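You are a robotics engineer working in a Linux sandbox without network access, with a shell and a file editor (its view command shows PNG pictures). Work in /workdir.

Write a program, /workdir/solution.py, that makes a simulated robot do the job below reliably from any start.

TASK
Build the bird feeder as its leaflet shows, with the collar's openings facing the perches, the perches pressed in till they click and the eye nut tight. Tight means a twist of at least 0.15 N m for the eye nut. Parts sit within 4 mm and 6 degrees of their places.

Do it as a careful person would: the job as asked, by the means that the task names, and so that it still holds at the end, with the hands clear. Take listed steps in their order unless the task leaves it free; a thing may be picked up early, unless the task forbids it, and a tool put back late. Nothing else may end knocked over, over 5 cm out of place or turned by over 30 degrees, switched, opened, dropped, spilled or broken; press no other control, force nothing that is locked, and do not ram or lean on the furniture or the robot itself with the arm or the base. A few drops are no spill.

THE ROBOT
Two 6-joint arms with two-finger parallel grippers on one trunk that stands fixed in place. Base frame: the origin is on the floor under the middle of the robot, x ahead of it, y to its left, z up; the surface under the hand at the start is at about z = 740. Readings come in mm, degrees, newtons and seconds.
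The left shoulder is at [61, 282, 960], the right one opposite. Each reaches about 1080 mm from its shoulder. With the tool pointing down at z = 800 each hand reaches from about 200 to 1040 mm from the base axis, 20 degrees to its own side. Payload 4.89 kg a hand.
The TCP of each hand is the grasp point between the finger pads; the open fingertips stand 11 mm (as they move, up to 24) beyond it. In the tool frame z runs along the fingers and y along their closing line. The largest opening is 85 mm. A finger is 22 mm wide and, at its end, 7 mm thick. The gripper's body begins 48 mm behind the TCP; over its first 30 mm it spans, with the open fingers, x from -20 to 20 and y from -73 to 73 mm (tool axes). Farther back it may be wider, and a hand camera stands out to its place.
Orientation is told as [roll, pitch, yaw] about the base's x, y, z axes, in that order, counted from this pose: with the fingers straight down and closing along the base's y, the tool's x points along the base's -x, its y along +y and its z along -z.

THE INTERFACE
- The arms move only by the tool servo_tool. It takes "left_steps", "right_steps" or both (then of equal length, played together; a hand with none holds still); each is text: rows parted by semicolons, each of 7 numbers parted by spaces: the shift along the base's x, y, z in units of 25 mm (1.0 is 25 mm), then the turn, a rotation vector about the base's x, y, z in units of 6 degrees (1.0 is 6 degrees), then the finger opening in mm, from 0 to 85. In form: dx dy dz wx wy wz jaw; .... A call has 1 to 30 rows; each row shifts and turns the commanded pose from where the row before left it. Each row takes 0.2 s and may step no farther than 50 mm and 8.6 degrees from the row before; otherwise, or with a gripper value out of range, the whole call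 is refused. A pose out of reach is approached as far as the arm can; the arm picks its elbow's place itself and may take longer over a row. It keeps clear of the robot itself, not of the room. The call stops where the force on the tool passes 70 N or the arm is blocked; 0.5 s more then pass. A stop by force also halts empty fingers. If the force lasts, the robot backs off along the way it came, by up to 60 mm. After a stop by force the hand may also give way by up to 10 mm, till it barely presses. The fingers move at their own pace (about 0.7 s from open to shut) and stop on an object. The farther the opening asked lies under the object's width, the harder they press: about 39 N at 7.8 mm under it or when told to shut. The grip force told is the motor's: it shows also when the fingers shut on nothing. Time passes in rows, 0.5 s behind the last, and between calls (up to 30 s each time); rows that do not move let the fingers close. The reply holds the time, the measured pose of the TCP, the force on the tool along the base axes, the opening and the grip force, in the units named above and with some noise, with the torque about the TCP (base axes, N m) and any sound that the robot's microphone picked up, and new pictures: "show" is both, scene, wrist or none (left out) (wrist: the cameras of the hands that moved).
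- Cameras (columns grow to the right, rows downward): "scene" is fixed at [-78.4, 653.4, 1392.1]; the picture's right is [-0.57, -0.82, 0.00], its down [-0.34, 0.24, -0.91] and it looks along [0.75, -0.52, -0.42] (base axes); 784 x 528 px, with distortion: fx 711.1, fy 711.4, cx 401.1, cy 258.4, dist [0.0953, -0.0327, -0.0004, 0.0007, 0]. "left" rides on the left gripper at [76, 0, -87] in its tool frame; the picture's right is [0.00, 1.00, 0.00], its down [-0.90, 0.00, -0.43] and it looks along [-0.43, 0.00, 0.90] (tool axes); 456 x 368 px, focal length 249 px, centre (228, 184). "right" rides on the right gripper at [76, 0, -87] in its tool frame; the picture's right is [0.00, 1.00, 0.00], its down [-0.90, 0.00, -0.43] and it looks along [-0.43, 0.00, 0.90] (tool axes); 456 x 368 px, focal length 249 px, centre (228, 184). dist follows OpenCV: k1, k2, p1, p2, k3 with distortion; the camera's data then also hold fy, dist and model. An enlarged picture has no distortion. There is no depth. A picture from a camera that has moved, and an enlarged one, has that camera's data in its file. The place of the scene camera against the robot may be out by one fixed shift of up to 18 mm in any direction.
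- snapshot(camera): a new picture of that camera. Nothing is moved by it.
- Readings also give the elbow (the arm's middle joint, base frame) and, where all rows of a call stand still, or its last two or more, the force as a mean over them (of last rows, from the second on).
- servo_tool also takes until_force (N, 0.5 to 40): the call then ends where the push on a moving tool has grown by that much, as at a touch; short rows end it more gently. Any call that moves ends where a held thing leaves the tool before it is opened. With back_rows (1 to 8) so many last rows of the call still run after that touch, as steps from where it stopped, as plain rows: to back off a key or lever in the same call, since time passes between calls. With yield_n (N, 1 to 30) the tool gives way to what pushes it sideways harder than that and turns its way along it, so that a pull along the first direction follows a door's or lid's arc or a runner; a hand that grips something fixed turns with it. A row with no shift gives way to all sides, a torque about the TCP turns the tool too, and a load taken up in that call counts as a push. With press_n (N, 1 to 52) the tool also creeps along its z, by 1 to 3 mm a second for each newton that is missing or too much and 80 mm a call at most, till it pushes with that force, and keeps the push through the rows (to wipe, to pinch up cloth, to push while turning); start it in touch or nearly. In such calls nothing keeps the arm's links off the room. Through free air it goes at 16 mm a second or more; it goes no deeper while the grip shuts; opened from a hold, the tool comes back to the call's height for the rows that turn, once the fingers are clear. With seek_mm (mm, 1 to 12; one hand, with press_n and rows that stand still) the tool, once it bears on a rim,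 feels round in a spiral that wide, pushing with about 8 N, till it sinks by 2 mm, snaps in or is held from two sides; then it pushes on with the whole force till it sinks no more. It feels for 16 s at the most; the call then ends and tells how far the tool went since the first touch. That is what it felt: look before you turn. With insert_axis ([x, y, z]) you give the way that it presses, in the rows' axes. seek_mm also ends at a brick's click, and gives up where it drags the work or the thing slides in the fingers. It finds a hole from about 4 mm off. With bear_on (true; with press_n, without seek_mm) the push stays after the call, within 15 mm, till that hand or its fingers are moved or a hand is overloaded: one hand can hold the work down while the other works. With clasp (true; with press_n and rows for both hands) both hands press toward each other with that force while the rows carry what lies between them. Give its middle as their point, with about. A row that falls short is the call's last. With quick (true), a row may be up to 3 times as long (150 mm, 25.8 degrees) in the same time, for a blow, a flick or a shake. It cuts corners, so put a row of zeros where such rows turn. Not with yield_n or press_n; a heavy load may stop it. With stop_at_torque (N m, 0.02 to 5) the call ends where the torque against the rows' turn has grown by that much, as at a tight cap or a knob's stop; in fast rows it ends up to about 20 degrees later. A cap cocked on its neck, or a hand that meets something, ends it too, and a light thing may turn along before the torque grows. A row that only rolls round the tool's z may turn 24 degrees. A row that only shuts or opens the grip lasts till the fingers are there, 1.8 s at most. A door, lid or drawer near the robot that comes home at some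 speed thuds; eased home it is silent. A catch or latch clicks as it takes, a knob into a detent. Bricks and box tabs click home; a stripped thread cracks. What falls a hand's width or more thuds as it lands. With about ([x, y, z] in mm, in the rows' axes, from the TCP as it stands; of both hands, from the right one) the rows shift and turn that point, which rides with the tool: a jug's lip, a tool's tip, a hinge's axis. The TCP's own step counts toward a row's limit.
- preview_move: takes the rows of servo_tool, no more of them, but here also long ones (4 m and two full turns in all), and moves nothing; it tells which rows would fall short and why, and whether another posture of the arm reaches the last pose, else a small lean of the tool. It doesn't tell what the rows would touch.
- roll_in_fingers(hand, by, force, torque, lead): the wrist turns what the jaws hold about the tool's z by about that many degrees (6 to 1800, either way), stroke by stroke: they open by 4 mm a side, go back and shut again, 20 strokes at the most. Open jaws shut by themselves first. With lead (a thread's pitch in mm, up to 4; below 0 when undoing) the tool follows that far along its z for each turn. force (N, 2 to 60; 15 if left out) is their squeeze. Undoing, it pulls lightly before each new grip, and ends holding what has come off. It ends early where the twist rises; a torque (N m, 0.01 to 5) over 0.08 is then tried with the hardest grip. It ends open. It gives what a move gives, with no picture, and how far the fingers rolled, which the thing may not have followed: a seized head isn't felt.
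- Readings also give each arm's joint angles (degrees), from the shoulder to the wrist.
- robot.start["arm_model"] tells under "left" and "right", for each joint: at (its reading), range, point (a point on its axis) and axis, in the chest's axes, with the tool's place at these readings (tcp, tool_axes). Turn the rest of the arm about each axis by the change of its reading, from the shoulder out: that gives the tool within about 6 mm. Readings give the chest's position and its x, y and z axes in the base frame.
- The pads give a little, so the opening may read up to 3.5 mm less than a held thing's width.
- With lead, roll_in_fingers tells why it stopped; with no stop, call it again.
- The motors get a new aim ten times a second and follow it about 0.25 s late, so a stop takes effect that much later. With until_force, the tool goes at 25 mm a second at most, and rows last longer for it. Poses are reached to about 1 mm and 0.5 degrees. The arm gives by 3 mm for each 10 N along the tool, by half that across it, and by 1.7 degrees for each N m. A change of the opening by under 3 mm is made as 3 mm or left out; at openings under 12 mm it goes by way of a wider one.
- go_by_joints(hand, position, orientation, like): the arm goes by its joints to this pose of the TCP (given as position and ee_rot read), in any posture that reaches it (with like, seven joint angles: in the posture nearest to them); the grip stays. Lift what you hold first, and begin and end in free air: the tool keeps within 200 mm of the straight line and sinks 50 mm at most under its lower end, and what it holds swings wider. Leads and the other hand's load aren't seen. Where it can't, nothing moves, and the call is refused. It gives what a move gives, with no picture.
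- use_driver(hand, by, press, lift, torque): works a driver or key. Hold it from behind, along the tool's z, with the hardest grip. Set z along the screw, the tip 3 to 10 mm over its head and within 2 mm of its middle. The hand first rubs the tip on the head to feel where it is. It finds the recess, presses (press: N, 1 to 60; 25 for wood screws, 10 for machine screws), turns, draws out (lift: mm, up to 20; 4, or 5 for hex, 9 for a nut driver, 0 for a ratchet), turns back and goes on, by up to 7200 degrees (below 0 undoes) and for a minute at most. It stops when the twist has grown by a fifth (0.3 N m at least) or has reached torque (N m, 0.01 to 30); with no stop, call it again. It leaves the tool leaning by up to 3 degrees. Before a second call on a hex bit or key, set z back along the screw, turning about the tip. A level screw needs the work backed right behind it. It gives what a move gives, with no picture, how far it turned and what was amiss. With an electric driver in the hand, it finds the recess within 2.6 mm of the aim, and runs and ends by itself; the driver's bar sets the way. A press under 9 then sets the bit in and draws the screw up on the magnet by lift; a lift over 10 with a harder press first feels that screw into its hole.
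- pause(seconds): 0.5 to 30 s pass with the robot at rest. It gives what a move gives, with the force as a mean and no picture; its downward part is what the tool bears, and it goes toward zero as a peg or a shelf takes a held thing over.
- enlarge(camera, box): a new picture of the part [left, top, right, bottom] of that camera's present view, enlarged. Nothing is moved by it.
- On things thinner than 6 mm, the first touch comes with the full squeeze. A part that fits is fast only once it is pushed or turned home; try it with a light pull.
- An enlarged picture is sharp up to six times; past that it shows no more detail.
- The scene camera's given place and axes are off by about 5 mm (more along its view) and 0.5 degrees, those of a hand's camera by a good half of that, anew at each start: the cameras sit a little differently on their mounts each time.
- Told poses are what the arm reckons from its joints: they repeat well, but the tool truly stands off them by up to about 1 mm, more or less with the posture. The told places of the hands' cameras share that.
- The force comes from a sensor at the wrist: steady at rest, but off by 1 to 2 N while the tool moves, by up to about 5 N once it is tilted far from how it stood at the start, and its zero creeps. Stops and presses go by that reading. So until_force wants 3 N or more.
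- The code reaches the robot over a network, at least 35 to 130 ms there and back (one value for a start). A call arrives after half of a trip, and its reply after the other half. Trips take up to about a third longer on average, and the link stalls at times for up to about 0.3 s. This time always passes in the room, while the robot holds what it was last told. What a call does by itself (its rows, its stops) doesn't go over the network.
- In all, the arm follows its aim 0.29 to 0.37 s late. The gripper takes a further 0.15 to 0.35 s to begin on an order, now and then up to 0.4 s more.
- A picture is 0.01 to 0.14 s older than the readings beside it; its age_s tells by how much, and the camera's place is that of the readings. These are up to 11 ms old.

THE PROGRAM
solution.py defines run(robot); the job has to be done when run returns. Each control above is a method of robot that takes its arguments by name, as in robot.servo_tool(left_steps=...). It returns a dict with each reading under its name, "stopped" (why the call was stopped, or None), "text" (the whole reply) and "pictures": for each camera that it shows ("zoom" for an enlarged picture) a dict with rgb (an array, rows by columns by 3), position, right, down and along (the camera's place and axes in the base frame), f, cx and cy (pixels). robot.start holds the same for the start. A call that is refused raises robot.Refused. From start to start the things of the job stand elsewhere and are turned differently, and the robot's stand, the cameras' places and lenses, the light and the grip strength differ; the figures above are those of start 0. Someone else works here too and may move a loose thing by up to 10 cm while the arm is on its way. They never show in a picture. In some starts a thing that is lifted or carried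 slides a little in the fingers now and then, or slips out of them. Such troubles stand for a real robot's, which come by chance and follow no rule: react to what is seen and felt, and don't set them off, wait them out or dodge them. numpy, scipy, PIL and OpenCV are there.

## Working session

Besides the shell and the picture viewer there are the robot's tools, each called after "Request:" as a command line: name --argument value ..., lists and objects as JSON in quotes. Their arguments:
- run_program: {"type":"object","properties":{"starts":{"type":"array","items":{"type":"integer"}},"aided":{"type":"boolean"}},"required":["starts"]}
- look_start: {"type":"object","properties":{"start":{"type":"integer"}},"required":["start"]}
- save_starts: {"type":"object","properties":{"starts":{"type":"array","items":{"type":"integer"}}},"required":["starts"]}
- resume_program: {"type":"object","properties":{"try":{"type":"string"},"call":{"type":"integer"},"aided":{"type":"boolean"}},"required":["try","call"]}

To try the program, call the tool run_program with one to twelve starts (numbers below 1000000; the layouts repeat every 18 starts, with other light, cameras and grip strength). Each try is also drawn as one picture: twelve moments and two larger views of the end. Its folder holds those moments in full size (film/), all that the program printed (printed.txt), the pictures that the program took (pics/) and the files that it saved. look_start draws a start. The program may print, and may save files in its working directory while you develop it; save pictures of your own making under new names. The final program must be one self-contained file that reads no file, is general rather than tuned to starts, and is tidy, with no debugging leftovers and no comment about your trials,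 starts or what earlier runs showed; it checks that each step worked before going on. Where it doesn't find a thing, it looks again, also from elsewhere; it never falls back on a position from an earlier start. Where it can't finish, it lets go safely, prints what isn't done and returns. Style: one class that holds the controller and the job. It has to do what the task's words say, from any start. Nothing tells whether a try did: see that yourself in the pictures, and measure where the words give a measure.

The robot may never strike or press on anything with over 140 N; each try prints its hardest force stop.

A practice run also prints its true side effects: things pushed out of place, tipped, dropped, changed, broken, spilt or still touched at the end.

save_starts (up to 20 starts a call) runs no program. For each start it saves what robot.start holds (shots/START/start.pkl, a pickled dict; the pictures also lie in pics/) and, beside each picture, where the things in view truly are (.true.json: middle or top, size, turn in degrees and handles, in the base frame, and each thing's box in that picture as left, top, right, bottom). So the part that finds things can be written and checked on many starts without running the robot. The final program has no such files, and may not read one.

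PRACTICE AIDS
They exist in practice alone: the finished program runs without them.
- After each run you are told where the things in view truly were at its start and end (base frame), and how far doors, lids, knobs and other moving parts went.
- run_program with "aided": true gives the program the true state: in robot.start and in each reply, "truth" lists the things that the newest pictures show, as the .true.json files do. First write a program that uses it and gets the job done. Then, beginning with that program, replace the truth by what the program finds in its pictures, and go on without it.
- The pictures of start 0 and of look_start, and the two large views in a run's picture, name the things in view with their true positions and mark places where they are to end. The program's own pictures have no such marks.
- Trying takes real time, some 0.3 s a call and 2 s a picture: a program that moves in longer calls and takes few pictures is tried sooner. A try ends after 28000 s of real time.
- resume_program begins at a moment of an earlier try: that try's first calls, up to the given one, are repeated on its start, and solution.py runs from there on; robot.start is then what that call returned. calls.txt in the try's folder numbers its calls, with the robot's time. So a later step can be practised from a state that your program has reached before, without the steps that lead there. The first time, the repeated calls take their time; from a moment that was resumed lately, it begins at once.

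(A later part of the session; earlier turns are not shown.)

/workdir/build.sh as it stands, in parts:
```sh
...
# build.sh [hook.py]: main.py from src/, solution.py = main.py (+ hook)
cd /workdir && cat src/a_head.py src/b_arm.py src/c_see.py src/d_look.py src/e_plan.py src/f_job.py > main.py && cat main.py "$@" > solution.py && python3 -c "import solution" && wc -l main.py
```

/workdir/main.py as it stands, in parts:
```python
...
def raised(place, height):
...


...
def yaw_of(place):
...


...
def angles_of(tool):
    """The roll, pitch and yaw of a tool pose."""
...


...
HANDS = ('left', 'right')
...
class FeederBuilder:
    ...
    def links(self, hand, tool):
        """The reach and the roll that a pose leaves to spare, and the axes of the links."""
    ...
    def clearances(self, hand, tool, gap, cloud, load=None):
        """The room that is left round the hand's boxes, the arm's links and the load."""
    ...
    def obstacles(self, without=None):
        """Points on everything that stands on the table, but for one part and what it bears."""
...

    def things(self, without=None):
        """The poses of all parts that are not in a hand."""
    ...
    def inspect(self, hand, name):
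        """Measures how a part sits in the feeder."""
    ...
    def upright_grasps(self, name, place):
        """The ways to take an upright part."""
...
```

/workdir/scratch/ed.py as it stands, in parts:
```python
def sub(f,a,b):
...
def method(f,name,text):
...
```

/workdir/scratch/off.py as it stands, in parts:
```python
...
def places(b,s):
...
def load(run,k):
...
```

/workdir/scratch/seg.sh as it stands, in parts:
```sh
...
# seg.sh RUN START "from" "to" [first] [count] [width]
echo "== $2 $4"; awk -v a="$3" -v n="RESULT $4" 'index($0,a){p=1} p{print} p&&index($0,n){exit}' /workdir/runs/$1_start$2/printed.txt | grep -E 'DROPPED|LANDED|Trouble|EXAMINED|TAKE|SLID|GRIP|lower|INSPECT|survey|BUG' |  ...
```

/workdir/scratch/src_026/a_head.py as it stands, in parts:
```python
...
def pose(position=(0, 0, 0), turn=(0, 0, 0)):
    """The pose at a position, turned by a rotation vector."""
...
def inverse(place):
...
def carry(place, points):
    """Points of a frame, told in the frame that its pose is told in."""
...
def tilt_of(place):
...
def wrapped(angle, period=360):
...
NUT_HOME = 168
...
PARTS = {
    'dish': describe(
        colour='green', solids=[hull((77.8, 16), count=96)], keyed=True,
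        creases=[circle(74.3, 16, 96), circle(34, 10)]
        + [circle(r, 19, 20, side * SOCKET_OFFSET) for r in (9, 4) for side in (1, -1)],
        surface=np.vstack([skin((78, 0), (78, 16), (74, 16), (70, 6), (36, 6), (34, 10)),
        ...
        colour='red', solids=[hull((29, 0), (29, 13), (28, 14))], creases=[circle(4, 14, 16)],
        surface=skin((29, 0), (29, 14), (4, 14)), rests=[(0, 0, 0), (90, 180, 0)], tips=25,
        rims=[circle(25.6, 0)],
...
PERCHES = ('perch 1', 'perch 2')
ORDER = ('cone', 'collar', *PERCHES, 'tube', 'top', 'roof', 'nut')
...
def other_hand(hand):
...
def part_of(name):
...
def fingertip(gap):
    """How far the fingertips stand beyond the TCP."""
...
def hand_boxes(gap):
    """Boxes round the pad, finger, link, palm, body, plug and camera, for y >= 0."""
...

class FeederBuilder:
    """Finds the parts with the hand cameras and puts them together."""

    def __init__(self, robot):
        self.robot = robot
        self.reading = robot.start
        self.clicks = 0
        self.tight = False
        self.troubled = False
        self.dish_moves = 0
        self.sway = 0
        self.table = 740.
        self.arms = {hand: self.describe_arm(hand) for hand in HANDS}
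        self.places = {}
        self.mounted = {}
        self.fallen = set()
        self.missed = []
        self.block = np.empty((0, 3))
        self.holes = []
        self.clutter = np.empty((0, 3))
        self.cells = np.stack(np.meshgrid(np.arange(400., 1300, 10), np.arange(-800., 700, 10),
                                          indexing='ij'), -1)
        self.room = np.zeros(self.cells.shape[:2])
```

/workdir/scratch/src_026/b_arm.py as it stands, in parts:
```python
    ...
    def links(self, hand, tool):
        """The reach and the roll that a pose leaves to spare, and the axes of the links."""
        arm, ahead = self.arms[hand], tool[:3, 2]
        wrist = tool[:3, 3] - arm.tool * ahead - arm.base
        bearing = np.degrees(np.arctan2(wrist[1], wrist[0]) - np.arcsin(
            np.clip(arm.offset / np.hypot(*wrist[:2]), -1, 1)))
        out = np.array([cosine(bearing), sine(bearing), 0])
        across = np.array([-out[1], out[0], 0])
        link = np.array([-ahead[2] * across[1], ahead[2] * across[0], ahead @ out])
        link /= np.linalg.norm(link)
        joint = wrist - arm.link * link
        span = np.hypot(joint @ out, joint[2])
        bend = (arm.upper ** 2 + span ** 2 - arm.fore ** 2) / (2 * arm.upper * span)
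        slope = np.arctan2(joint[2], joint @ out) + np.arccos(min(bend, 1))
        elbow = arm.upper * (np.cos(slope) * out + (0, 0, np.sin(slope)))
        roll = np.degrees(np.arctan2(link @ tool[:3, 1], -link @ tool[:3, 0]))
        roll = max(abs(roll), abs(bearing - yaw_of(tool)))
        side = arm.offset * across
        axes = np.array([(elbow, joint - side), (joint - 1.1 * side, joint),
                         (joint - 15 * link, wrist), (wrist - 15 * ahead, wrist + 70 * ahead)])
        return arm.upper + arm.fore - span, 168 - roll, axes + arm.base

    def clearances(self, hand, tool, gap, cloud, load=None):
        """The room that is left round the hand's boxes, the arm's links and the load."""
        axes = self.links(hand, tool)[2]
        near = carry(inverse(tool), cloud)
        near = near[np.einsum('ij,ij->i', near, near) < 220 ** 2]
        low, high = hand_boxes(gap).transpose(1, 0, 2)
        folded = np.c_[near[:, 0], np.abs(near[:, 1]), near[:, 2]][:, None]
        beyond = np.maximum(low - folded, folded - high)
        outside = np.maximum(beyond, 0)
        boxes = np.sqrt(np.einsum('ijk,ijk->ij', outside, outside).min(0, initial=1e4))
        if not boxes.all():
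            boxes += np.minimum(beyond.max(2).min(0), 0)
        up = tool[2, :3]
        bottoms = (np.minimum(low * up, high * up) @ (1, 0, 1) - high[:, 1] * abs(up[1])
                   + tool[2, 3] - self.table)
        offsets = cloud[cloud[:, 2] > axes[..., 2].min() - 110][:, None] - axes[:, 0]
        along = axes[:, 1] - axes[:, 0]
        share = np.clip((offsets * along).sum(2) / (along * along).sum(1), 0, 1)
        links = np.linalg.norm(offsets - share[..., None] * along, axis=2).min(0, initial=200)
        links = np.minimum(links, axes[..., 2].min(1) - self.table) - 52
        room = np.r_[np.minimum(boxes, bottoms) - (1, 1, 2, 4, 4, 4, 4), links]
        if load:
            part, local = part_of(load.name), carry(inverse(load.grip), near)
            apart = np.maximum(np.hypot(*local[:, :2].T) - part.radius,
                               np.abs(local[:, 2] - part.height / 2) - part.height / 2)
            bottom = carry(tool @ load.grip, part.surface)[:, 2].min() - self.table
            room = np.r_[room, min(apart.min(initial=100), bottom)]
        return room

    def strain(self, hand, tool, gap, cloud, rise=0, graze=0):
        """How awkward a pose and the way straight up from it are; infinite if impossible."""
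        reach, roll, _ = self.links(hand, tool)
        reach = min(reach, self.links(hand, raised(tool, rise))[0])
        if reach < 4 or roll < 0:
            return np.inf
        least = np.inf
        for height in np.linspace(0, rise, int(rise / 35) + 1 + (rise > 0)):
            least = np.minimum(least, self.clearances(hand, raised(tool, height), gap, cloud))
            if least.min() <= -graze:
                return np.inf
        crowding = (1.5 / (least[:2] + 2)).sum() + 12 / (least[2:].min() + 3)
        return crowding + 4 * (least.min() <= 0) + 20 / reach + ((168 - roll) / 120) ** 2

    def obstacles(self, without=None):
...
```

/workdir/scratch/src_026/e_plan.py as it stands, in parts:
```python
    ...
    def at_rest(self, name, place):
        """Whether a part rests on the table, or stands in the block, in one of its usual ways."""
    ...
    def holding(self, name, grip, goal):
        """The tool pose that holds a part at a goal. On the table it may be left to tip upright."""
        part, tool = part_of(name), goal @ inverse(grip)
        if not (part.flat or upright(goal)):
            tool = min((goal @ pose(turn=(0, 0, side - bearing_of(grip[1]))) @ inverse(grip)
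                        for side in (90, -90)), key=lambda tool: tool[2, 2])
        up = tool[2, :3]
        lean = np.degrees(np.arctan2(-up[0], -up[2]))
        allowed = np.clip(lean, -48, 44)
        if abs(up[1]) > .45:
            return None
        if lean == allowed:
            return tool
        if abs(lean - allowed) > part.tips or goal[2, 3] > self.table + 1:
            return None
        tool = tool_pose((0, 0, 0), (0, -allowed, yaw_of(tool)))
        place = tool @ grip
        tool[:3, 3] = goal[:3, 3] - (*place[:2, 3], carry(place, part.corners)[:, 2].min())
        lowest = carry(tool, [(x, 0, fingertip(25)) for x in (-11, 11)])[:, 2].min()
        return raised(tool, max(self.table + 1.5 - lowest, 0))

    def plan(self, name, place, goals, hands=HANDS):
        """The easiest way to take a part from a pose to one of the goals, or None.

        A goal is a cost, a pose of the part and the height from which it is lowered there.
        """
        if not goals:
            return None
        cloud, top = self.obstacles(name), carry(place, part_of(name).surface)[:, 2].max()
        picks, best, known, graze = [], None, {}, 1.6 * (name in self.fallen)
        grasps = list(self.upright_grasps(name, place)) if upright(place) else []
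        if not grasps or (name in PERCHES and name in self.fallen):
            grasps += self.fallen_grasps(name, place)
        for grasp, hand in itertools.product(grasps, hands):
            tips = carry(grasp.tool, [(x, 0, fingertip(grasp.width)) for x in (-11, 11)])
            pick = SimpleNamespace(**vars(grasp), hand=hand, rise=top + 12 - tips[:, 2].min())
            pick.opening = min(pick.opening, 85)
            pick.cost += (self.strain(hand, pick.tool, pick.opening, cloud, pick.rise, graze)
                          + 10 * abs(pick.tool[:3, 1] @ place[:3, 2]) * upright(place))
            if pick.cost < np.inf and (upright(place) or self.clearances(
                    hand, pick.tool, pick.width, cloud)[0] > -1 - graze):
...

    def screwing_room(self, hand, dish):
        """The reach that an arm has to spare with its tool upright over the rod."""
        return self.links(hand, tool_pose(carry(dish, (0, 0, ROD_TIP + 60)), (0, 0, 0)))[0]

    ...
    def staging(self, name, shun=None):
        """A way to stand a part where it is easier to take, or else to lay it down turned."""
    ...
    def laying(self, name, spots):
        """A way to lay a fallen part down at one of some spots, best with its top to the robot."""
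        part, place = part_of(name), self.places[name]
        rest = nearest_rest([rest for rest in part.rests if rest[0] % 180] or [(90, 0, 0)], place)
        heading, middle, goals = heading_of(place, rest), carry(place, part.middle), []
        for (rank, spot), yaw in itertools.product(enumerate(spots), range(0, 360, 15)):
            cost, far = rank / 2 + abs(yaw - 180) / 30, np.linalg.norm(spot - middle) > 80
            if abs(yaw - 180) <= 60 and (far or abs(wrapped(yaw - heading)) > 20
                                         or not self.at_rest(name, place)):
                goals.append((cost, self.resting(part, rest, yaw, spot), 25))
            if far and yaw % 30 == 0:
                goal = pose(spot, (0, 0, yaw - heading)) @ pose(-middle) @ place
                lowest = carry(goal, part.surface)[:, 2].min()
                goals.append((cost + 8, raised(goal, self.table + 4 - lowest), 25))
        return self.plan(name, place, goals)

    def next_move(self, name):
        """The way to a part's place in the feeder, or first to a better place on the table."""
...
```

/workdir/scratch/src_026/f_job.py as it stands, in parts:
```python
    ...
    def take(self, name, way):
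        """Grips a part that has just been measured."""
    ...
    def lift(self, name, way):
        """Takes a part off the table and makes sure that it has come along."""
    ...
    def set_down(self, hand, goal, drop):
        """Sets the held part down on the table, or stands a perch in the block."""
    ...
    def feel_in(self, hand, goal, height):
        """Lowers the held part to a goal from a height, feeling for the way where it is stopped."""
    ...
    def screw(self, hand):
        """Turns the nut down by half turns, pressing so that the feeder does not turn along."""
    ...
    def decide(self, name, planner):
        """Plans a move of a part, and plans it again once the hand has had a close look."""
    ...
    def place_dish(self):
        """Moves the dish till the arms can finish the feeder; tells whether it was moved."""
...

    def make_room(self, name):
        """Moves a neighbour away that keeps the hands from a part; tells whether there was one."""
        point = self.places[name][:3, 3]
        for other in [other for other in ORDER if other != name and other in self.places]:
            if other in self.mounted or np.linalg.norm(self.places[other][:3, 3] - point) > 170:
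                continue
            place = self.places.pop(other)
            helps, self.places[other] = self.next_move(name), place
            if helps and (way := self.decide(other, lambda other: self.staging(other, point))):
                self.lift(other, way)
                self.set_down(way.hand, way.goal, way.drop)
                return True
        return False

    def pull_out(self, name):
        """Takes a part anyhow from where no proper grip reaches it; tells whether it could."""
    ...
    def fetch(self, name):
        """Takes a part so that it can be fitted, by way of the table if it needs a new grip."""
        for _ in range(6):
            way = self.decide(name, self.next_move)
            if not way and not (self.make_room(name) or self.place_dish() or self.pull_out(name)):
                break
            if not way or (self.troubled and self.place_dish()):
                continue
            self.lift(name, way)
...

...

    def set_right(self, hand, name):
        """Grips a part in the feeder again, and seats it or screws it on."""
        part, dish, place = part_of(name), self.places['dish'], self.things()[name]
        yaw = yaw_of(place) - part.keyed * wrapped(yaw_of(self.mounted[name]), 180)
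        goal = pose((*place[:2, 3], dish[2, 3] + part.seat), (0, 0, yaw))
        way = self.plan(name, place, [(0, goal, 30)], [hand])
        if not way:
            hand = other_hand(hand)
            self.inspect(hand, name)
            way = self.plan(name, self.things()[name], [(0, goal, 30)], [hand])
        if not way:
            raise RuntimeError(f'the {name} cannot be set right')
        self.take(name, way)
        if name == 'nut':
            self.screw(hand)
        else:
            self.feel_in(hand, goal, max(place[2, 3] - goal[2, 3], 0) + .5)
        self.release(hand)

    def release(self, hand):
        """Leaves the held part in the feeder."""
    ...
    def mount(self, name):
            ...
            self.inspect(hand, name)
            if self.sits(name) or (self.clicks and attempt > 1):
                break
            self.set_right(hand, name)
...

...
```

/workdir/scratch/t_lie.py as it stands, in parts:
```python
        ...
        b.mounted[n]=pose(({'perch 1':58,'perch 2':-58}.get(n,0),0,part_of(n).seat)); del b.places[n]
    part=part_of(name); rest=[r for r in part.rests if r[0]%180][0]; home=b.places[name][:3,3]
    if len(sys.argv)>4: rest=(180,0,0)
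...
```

```bash
cd /workdir/scratch; awk '/TAKE perch 1/{p=1} p' ../runs/026_start120/printed.txt | grep -v '^ *\.$' | sed -E 's/  +/ /g' | cut -c1-165 | head -42
```

```text
TAKE perch 1 right cost 2.9 [ -0. -30. 60.2] goal [ 855.6 -247. 751.1] call 127 t 234.8
 v044 take/take fit 0.93 moved [ 0.3 0.7 -0.4] perch at [797.9 95.2 762.8] yaw 150.2 tilt 0.1 ERR [-0.1 1.2 -1.2] dyaw 0.2 truetilt 0
 v045 GRIP [0.79] gap 14.1 perch at [797.4 94.6 781.7] yaw 150.2 tilt 0.1 ERR [-0.6 0.6 -1.3] dyaw 0.2 truetilt 3
 v046 GRIP [0.81] gap 14.1 perch at [ 855.2 -247.2 812.7] yaw 90.1 tilt 0.2 ERR [ 0.2 -0.2 -1.3] dyaw 0.1 truetilt 3
 lower [ 846.1 -247.5] short -0.5 [-0.2 1.9 4.5]
 v051 inspect agree [0.94, 0.94, 0.94, 0.93]
 INSPECT right [58.1 -0. 9.9] rel yaw -4.9 perch at [ 853.7 -247.8 768.2] yaw 84.7 tilt 0.9 ERR [-0.3 0.2 -0.8] dyaw -0.3 truetilt 0
 v055 inspect agree [0.96, 0.96, 0.96, 0.96]
 INSPECT left [58.4 -0. 10.4] rel yaw -4.2 perch at [ 854.7 -247.8 768.6] yaw 84.9 tilt 1.2 ERR [ 0.7 0.2 -0.4] dyaw -0.1 truetilt 0
Trouble: the perch 1 cannot be set right.
 at call 159 picture 56 ['mount', 'set_right']
 MEASURED right dish at [ 853.9 -189.8 828.9] yaw -90.1 tilt 0.0 ERR [-1.1 0.2 -0.1] dyaw -0.1 truetilt 0
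 v060 inspect agree [0.96, 0.94, 0.94, 0.94]
 INSPECT right [58.1 -0. 10.2] rel yaw -4.9 perch at [ 853.5 -247.8 768.2] yaw 84.8 tilt 1.1 ERR [-0.5 0.2 -0.8] dyaw -0.2 truetilt 0
 v064 inspect agree [0.96, 0.96, 0.96, 0.95]
 INSPECT left [58.6 0. 10.8] rel yaw -4.3 perch at [ 854.6 -247.8 768.7] yaw 84.9 tilt 1.5 ERR [ 0.6 0.2 -0.3] dyaw -0.1 truetilt 0
Trouble: the perch 1 cannot be set right.
 at call 179 picture 65 ['mount', 'set_right']
 MEASURED right dish at [ 853.9 -190. 828.7] yaw -90.2 tilt 0.0 ERR [-1.1 -0. -0.3] dyaw -0.2 truetilt 0
 v069 inspect agree [0.95, 0.95, 0.94, 0.94]
 INSPECT right [58.2 0. 10.4] rel yaw -3.7 perch at [ 853.3 -247.9 768.5] yaw 85.5 tilt 1.0 ERR [-0.7 0.1 -0.5] dyaw 0.5 truetilt 0
 v073 inspect agree [0.96, 0.93, 0.93, 0.93]
 INSPECT left [58.6 0. 10.8] rel yaw -4.2 perch at [ 854.6 -247.6 768.8] yaw 84.8 tilt 1.6 ERR [ 0.6 0.4 -0.2] dyaw -0.2 truetilt 0
Trouble: the perch 1 cannot be set right.
 at call 203 picture 74 ['mount', 'set_right']
 MEASURED right dish at [ 854.1 -190. 829.2] yaw -90.1 tilt 0.0 ERR [-0.9 -0. 0.2] dyaw -0.1 truetilt 0
 v078 inspect agree [0.95, 0.95, 0.94, 0.94]
 INSPECT right [58.3 -0. 10.1] rel yaw -5.1 perch at [ 853.9 -248.1 768.1] yaw 84.9 tilt 0.6 ERR [-0.1 -0.1 -0.9] dyaw -0.1 truetilt 0
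 v082 inspect agree [0.98, 0.97, 0.97, 0.95]
 INSPECT left [58.5 -0. 10.1] rel yaw -4.7 perch at [ 854.8 -247.7 768.2] yaw 84.9 tilt 1.5 ERR [ 0.8 0.3 -0.8] dyaw -0.1 truetilt 0
Trouble: the perch 1 cannot be set right.
 at call 224 picture 83 ['mount', 'set_right']
 MEASURED right dish at [ 854.2 -190.1 829.2] yaw -90.3 tilt 0.0 ERR [-0.8 -0.1 0.2] dyaw -0.3 truetilt 0
 v087 inspect agree [0.95, 0.94, 0.93, 0.93]
 INSPECT right [58.2 0. 10.8] rel yaw -4.5 perch at [ 853.2 -248.1 769. ] yaw 85.0 tilt 0.4 ERR [-0.8 -0.1 0. ] dyaw -0.0 truetilt 0
 v091 inspect agree [0.93, 0.93, 0.92, 0.92]
 INSPECT left [58.4 -0. 9.8] rel yaw -5.1 perch at [ 855.3 -247.6 767.9] yaw 84.9 tilt 1.1 ERR [ 1.3 0.4 -1.1] dyaw -0.1 truetilt 0
Trouble: the perch 1 cannot be set right.
 at call 244 picture 92 ['mount', 'set_right']
 MEASURED right dish at [ 854.2 -189.9 829.1] yaw -90.1 tilt 0.0 ERR [-0.8 0.1 0.1] dyaw -0.1 truetilt 0
 v096 inspect agree [0.97, 0.97, 0.97, 0.96]
 INSPECT right [58.6 -0. 9.8] rel yaw -4.6 perch at [ 854. -248.2 767.8] yaw 85.1 tilt 1.5 ERR [ 0. -0.2 -1.2] dyaw 0.1 truetilt 0
```

```bash
cd /workdir/scratch; python3 - <<'E'
from off import *
b,_,d=load('026_start120',56); b.block=d['block']; b.clutter=d['clutter']
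name='perch 1'; place=b.things()[name]; print({n:T[:3,3].round() for n,T in b.things().items()}, yaw_of(place))
cloud=b.obstacles(name)
for g,hand in itertools.product(b.upright_grasps(name,place),HANDS):
    r=b.links(hand,g.tool)[:2]
    if r[0]>4 and r[1]>0: print(hand,angles_of(g.tool).round(),np.round(r),b.clearances(hand,g.tool,g.opening,cloud).round(1),b.clearances(hand,raised(g.tool,30),g.opening,cloud).min().round(1))
E
awk '/Fitted the tube/{p=1} p' ../runs/026_start118/printed.txt | grep -E 'DROPPED|LANDED|Trouble|EXAMINED|TAKE|SLID|GRIP|lower|INSPECT|survey|BUG|PULL' | sed -E 's/  +/ /g; s/GRIP \[([^,]*,[^,]*,[^,]*)[^]]*\]/GRIP [\1]/; s/ call [0-9]+ t .*//; s/dyaw [^ ]* //' | cut -c1-130 | head -44
```

```text
{'dish': array([ 856., -190.,  740.]), 'perch 2': array([857.,  63., 746.]), 'tube': array([ 706., -192.,  740.]), 'top': array([870., -33., 740.]), 'roof': array([ 872., -408.,  740.]), 'nut': array([742., -51., 755.]), 'cone': array([ 855., -190.,  745.]), 'collar': array([ 856., -189.,  746.]), 'perch 1': array([ 855., -248.,  751.])} 84.94909466814751
right [  0. -30.  -5.] [226. 159.] [  9.1   4.1  11.6   3.2  19.6  30.5  -2.8 148.   77.4  76.6  55.3] 3.6
right [  0. -38.  -5.] [246. 158.] [  9.1   3.9   9.5  12.   23.   33.2  -2.9 132.4  61.7  61.6  43.4] -2.8
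```

```bash
cd /workdir/scratch; awk '/TAKE top/{p=1} p' ../runs/026_start118/printed.txt | grep -E 'DROPPED|LANDED|Trouble|EXAMINED|TAKE|SLID|lower|INSPECT|survey|BUG|PULL' | sed -E 's/  +/ /g; s/ call [0-9]+ t .*//; s/dyaw [^ ]* //; s/ERR \[[^]]*\]//' | cut -c1-110 | awk '/EXAMINED/{e=$0;next} {if(e)print e; e=""; print}' | head -40; grep -c TAKE ../runs/026_start118/printed.txt
```

```text
TAKE top left cost 1.9 [ 0. -25. -30.] goal [825.8 -83. 866.2]
Trouble: the top slipped out of the fingers.
 v130 EXAMINED 0.99 rest 0 25s top at [846.8 25.9 746.3] yaw 70.9 tilt 179.7
TAKE top left cost 11.2 [-0. 50. 90.] goal [754.9 74.9 769. ]
 lower [761.6 81.7] short -0.6 [-0.4 -0.5 0.8]
 v137 EXAMINED 0.96 rest 0 22s top at [728.1 44.3 745.9] yaw 2.1 tilt 179.8  truetilt 180
TAKE top left cost 8.6 [ 0. -44. -0.] goal [696.8 91.8 769. ]
 lower [705.8 94.3] short -0.1 [-0.3 -0.7 -1.4]
 v144 EXAMINED 0.97 rest 0 21s top at [661.7 72. 746. ] yaw -0.2 tilt 179.9  truetilt 180
TAKE top left cost 8.6 [ 0. -44. -30.] goal [696.8 91.8 769. ]
 lower [706. 94.4] short -0.3 [-0.5 -0.7 -1.3]
 v151 EXAMINED 0.93 rest 0 22s top at [662.5 88.7 746. ] yaw -70.6 tilt 179.8  truetilt 180
TAKE top left cost 8.5 [ 0. -44. -0.] goal [696.8 91.8 769. ]
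 lower [706.5 94.4] short -0.1 [-1.5 -0.6 -1.7]
 v158 EXAMINED 0.97 rest 0 23s top at [664.1 63.8 745.9] yaw -0.4 tilt 179.8  truetilt 180
TAKE top left cost 8.7 [ 0. -44. -30.] goal [696.8 91.8 769. ]
 lower [706.4 94.3] short -0.2 [-0.3 -0.7 -2.1]
 v165 EXAMINED 0.97 rest 0 21s top at [653.7 79.3 746.1] yaw -2.1 tilt 179.5  truetilt 180
TAKE top left cost 8.4 [ 0. -44. -0.] goal [696.8 91.8 769. ]
 lower [705.9 94.4] short 0.3 [-0.5 -0.8 -1.5]
Trouble: the arms find no way to fit the top.
 v173 EXAMINED 0.98 rest 0 24s top at [658.1 93.3 745.9] yaw -1.1 tilt 179.8
TAKE top left cost 8.5 [ 0. -44. -0.] goal [696.8 91.8 769. ]
 lower [706. 94.4] short -0.5 [-0.5 -0.2 -1.7]
 v180 EXAMINED 0.98 rest 0 24s top at [657.9 90. 746. ] yaw 73.3 tilt 179.8  truetilt 180
TAKE top left cost 8.5 [ 0. -44. -0.] goal [696.8 91.8 769. ]
 lower [706.5 94.4] short -0.2 [-0.7 -0.2 -1.4]
 v187 EXAMINED 0.98 rest 0 23s top at [650.2 83. 745.9] yaw -1.6 tilt 179.8
TAKE top left cost 8.5 [ 0. -44. -0.] goal [696.8 91.8 769. ]
 lower [706.8 94.5] short 0.1 [-0.3 -0.9 -1.5]
 v194 EXAMINED 0.97 rest 0 20s top at [654.3 96.2 746.1] yaw -1.5 tilt 179.8  truetilt 180
TAKE top left cost 8.5 [ 0. -44. -0.] goal [696.8 91.8 769. ]
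 lower [706.7 94.7] short 1.2 [-0.3 -0.6 -0.8]
 v201 EXAMINED 0.99 rest 0 14s top at [655.2 86.2 746.4] yaw 73.7 tilt 179.8  truetilt 180
TAKE top left cost 8.4 [ 0. -44. -0.] goal [696.8 91.8 769. ]
 lower [706.6 94.4] short -0.1 [-0.4 -0.3 -1.6]
 v208 EXAMINED 0.99 rest 0 11s top at [652.1 90.3 746. ] yaw -73.9 tilt 179.8  truetilt 180
TAKE top left cost 8.5 [ 0. -44. -0.] goal [696.8 91.8 769. ]
 lower [706. 94.2] short -0.3 [-1. -0.3 -1.7]
Trouble: the arms find no way to fit the top.
45
```

```bash
cd /workdir/scratch; python3 - <<'E'
from ed import *
sub('src/a_head.py','''class FeederBuilder:''','''def hand_bottoms(tool, gap):
    """The height of the lowest corner of each of the hand's boxes."""
    (low, high), up = hand_boxes(gap).transpose(1, 0, 2), tool[2, :3]
    return np.minimum(low * up, high * up) @ (1, 0, 1) - high[:, 1] * abs(up[1]) + tool[2, 3]


class FeederBuilder:''')
sub('src/a_head.py',"rests=[(0, 0, 0), (90, 180, 0)], tips=25,","rests=[(0, 0, 0), (90, 180, 0)], tips=60,")
sub('src/b_arm.py','''        up = tool[2, :3]
        bottoms = (np.minimum(low * up, high * up) @ (1, 0, 1) - high[:, 1] * abs(up[1])
                   + tool[2, 3] - self.table)
''','''        bottoms = hand_bottoms(tool, gap) - self.table
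''')
sub('src/b_arm.py','''        link /= np.linalg.norm(link)
''','''        bent = np.linalg.norm(link)
        link /= bent
''')
sub('src/b_arm.py','''        roll = max(abs(roll), abs(bearing - yaw_of(tool)))
''','''        roll = max(abs(roll), abs(bearing - yaw_of(tool))) if bent > .45 else 180
''')
sub('src/b_arm.py','''        return crowding + 4 * (least.min() <= 0) + 20 / reach + ((168 - roll) / 120) ** 2
''','''        posture = 20 / reach + ((168 - roll) / 120) ** 2 + 10 * max(tool[2, 2] + .6, 0)
        return crowding + 4 * (least.min() <= 0) + posture
''')
sub('src/e_plan.py','''        if abs(lean - allowed) > part.tips or goal[2, 3] > self.table + 1:
            return None
''','''        allowed = np.clip(allowed, lean - part.tips, lean + part.tips)
        if not (-78 if name in self.fallen else -48) <= allowed <= 44 or goal[2, 3] > self.table + 1:
            return None
'''.replace("        if not (-78 if name in self.fallen else -48) <= allowed <= 44 or goal[2, 3] > self.table + 1:\n","        steepest = -78 if name in self.fallen else -48\n        if not steepest <= allowed <= 44 or goal[2, 3] > self.table + 1:\n"))
sub('src/e_plan.py','''        lowest = carry(tool, [(x, 0, fingertip(25)) for x in (-11, 11)])[:, 2].min()
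        return raised(tool, max(self.table + 1.5 - lowest, 0))
''','''        lowest = (hand_bottoms(tool, 25) - (1.5, 1.5, 3, 9, 9, 9, 9)).min()
        return raised(tool, max(self.table - lowest, 0))
''')
sub('src/e_plan.py','''            if abs(yaw - 180) <= 60 and (far or abs(wrapped(yaw - heading)) > 20
                                         or not self.at_rest(name, place)):
''','''            new = far or abs(wrapped(yaw - heading)) > 20 or not self.at_rest(name, place)
            if new and abs(yaw - 180) <= 60 and part.height > part.radius:
''')
sub('src/e_plan.py','''        if not grasps or (name in PERCHES and name in self.fallen):
''','''        if not grasps or (name in PERCHES and name in {*self.fallen, *self.mounted}):
''')
method('src/f_job.py','make_room','''
    def make_room(self, name, planner):
        """Moves a neighbour away that keeps the hands from a part; tells whether there was one."""
        point = self.things()[name][:3, 3]
        for other in [other for other in ORDER if other != name and other in self.places]:
            if other in self.mounted or np.linalg.norm(self.places[other][:3, 3] - point) > 220:
                continue
            place = self.places.pop(other)
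            helps, self.places[other] = planner(name), place
            if helps and (way := self.decide(other, lambda other: self.staging(other, point))):
                self.lift(other, way)
                self.set_down(way.hand, way.goal, way.drop)
                return True
        return False
''')
sub('src/f_job.py','''            if not way and not (self.make_room(name) or self.place_dish() or self.pull_out(name)):
''','''            if not (way or self.make_room(name, self.next_move) or self.place_dish()
                    or self.pull_out(name)):
''')
sub('src/e_plan.py','''    def screwing_room(self''','''    def correction(self, name, hands=HANDS):
        """The easiest way to grip a part in the feeder and to seat it properly, or None."""
        part, dish, place = part_of(name), self.places['dish'], self.things()[name]
        yaw = yaw_of(place) - part.keyed * wrapped(yaw_of(self.mounted[name]), 180)
        goal = pose((*place[:2, 3], dish[2, 3] + part.seat), (0, 0, yaw))
        return self.plan(name, place, [(0, goal, 30)], hands)

    def screwing_room(self''')
method('src/f_job.py','sits','''
    def sits(self, name, fussy):
        """Whether a part was seen to sit as it should, if fussy with a wide margin."""
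        seat, part = self.mounted[name], part_of(name)
        if name == 'nut':
            return self.tight and seat[2, 3] < NUT_HOME + 3
        height, turn = (2.5, 2.5) if fussy else (3.5, 5)
        return seat[2, 3] < part.seat + height and part.keyed * abs(wrapped(yaw_of(seat), 180)) < turn
'''.replace("        return seat[2, 3] < part.seat + height and part.keyed * abs(wrapped(yaw_of(seat), 180)) < turn\n","        return (seat[2, 3] < part.seat + height\n                and (not part.keyed or abs(wrapped(yaw_of(seat), 180)) < turn))\n"))
method('src/f_job.py','set_right','''
    def set_right(self, hand, name):
        """Grips a part in the feeder again, and seats it or screws it on, or makes room for that."""
        way = self.correction(name, [hand])
        if not way and self.correction(name):
            hand = other_hand(hand)
            self.inspect(hand, name)
            way = self.correction(name, [hand])
        if not way:
            self.make_room(name, self.correction)
            return
        place = self.things()[name]
        self.take(name, way)
        if name == 'nut':
            self.screw(hand)
        else:
            self.feel_in(hand, way.goal, max(place[2, 3] - way.goal[2, 3], 0) + .5)
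        self.release(hand)
'''.replace("and seats it or screws it on, or makes room for that","to seat it or screw it on, or makes room for that"))
sub('src/f_job.py','''            if self.sits(name) or (self.clicks and attempt > 1):
''','''            if self.sits(name, attempt < 3) or (self.clicks and attempt > 1):
''')
E
cd ..; awk 'length>100{print FILENAME":"FNR": "length}' src/*; ./build.sh; cd scratch; python3 - <<'E'
from off import *
b,_,d=load('026_start120',56); b.block=d['block']; b.clutter=d['clutter']
for h in HANDS:
    w=b.correction('perch 1',[h]); print(h,w and (w.cost,w.point,w.opening,angles_of(w.tool),yaw_of(w.goal)))
for k in (131,138,145):
    b,_,d=load('026_start118',k); b.block=d['block']; b.clutter=d['clutter']; b.fallen.add('top'); t=time.time()
    for a in b.arms.values(): a.load=None
    w=b.next_move('top'); T=b.holding('top',inverse(w.tool)@b.places['top'],w.goal); P=T@inverse(w.tool)@b.places['top']
    print(k,w.hand,round(w.cost,1),angles_of(w.tool),'->',angles_of(T),T[:3,3],'tilt',tilt_of(P),'drop',carry(P,PARTS['top'].corners)[:,2].min()-740,time.time()-t)
E
sed -i "s/rest=\[r for r in part.rests if r\[0\]%180\]\[0\]/rest=([r for r in part.rests if r[0]%180]+[(180,0,0)])[0]/" t_lie.py; (python3 t_lie.py 1 8 top x > o1.txt & python3 t_lie.py 2 5 tube > o2.txt; python3 t_lie.py 2 4 collar x >> o2.txt; wait); cat o1.txt o2.txt
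```

```text
1862 main.py
left None
right (np.float64(8.146136681725835), (0, 0, 30), 84, array([  0.  ,  44.  , -95.05]), np.float64(89.12485475501218))
131 left 13.4 [  0. -20. -60.] -> [ -0.29 -19.43 -49.88] [747.18  73.48 768.08] tilt 179.65098433857688 drop 4.005225002498946 17.170031309127808
138 left 15.0 [  0. -44. -60.] -> [  0.    75.87 -87.89] [690.47  76.56 783.53] tilt 60.000069882606695 drop 15.152885634675272 9.938445091247559
145 left 12.9 [  0. -44. -60.] -> [ -0.    75.9  -90.18] [689.94  76.7  783.57] tilt 60.000019382126716 drop 15.09837595513136 8.818357229232788
8 [ 698. -195.] h 162 r14>0 r1>0  6s
9 [697. -17.] h -27 r12>0 r1>0  15s
1 [785.  48.] h  91 l12>0 r2>0  2s
0 [952. 161.] h -70 l12>0 l2>0  9s
16 [712.  73.] h -85 l11>0 r2>0  6s
3 [805. -12.] h 173 l13>0 r2>0  4s
16 [725. 217.] h-122 l12>0 r2>0  4s
4 [815. 200.] h  99 l11>0 r2>0  2s
15 [ 727. -584.] h 107 r2>0 r2>0  3s
4 [ 936. -203.] h -97 r2>0 r2>0  3s
3 [751. -46.] h-157 l2>0 r2>0  4s
11 [1078. -263.] h 152 r4>0 r2>0  2s
6 [1066. -261.] h 170 r4>0 r2>0  2s
15 [822. 241.] h  82 l3>90 l4>0 r2>0  24s
4 [724.  20.] h  60 r4>90 l5>0 r2>0  40s
15 [788. 245.] h -39 l3>90 l4>0 r2>0  26s
12 [1020.  -44.] h 140 l14>90 l4>0 r2>0  16s
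```

```bash
cd /workdir; ls; wc -l src/*.py solution.py; cat build.sh; ls scratch | head -80; ls dev
```

```text
build.sh
dev
main.py
pics
runs
scratch
shots
solution.py
src
start0
   270 src/a_head.py
   220 src/b_arm.py
   389 src/c_see.py
   290 src/d_look.py
   291 src/e_plan.py
   402 src/f_job.py
  1862 solution.py
  3724 total
#!/bin/sh
# build.sh [hook.py]: main.py from src/, solution.py = main.py (+ hook)
cd /workdir && cat src/a_head.py src/b_arm.py src/c_see.py src/d_look.py src/e_plan.py src/f_job.py > main.py && cat main.py "$@" > solution.py && python3 -c "import solution" && wc -l main.py
P.pkl
a.png
b.png
drops.py
e1.py
e10.py
e11.py
e12.py
e2.py
e3.py
e4.py
e5.py
e6.py
e7.py
e8.py
e9.py
ed.py
grid.py
log.sh
m1.py
m2.py
m3.py
meas.py
o1.txt
o2.txt
o3.txt
off.py
plan.txt
seg.sh
sheet.py
sheet0.png
sheet1.png
sheet2.png
show.py
src_018
src_021
src_022
src_023
src_025
src_026
stats.py
t_any.py
t_cal.py
t_cal2.py
t_cal3.py
t_cal4.py
t_cal5.py
t_detect.py
t_dish.py
t_drop.py
t_eff.py
t_end.py
t_far.py
t_hand.py
t_in.py
t_insp.py
t_l2.py
t_lie.py
t_load.py
t_perch.py
t_plan.py
t_room.py
t_tr.py
t_tube.py
t_tube2.py
t_tube3.py
t_why.py
tile.py
tp.py
base.py
drop.py
e1.py
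e2.py
e3.py
e4.py
e5.py
e6.py
e7.py
e8.py
h_survey.py
hook.py
nut.py
pp.py
```

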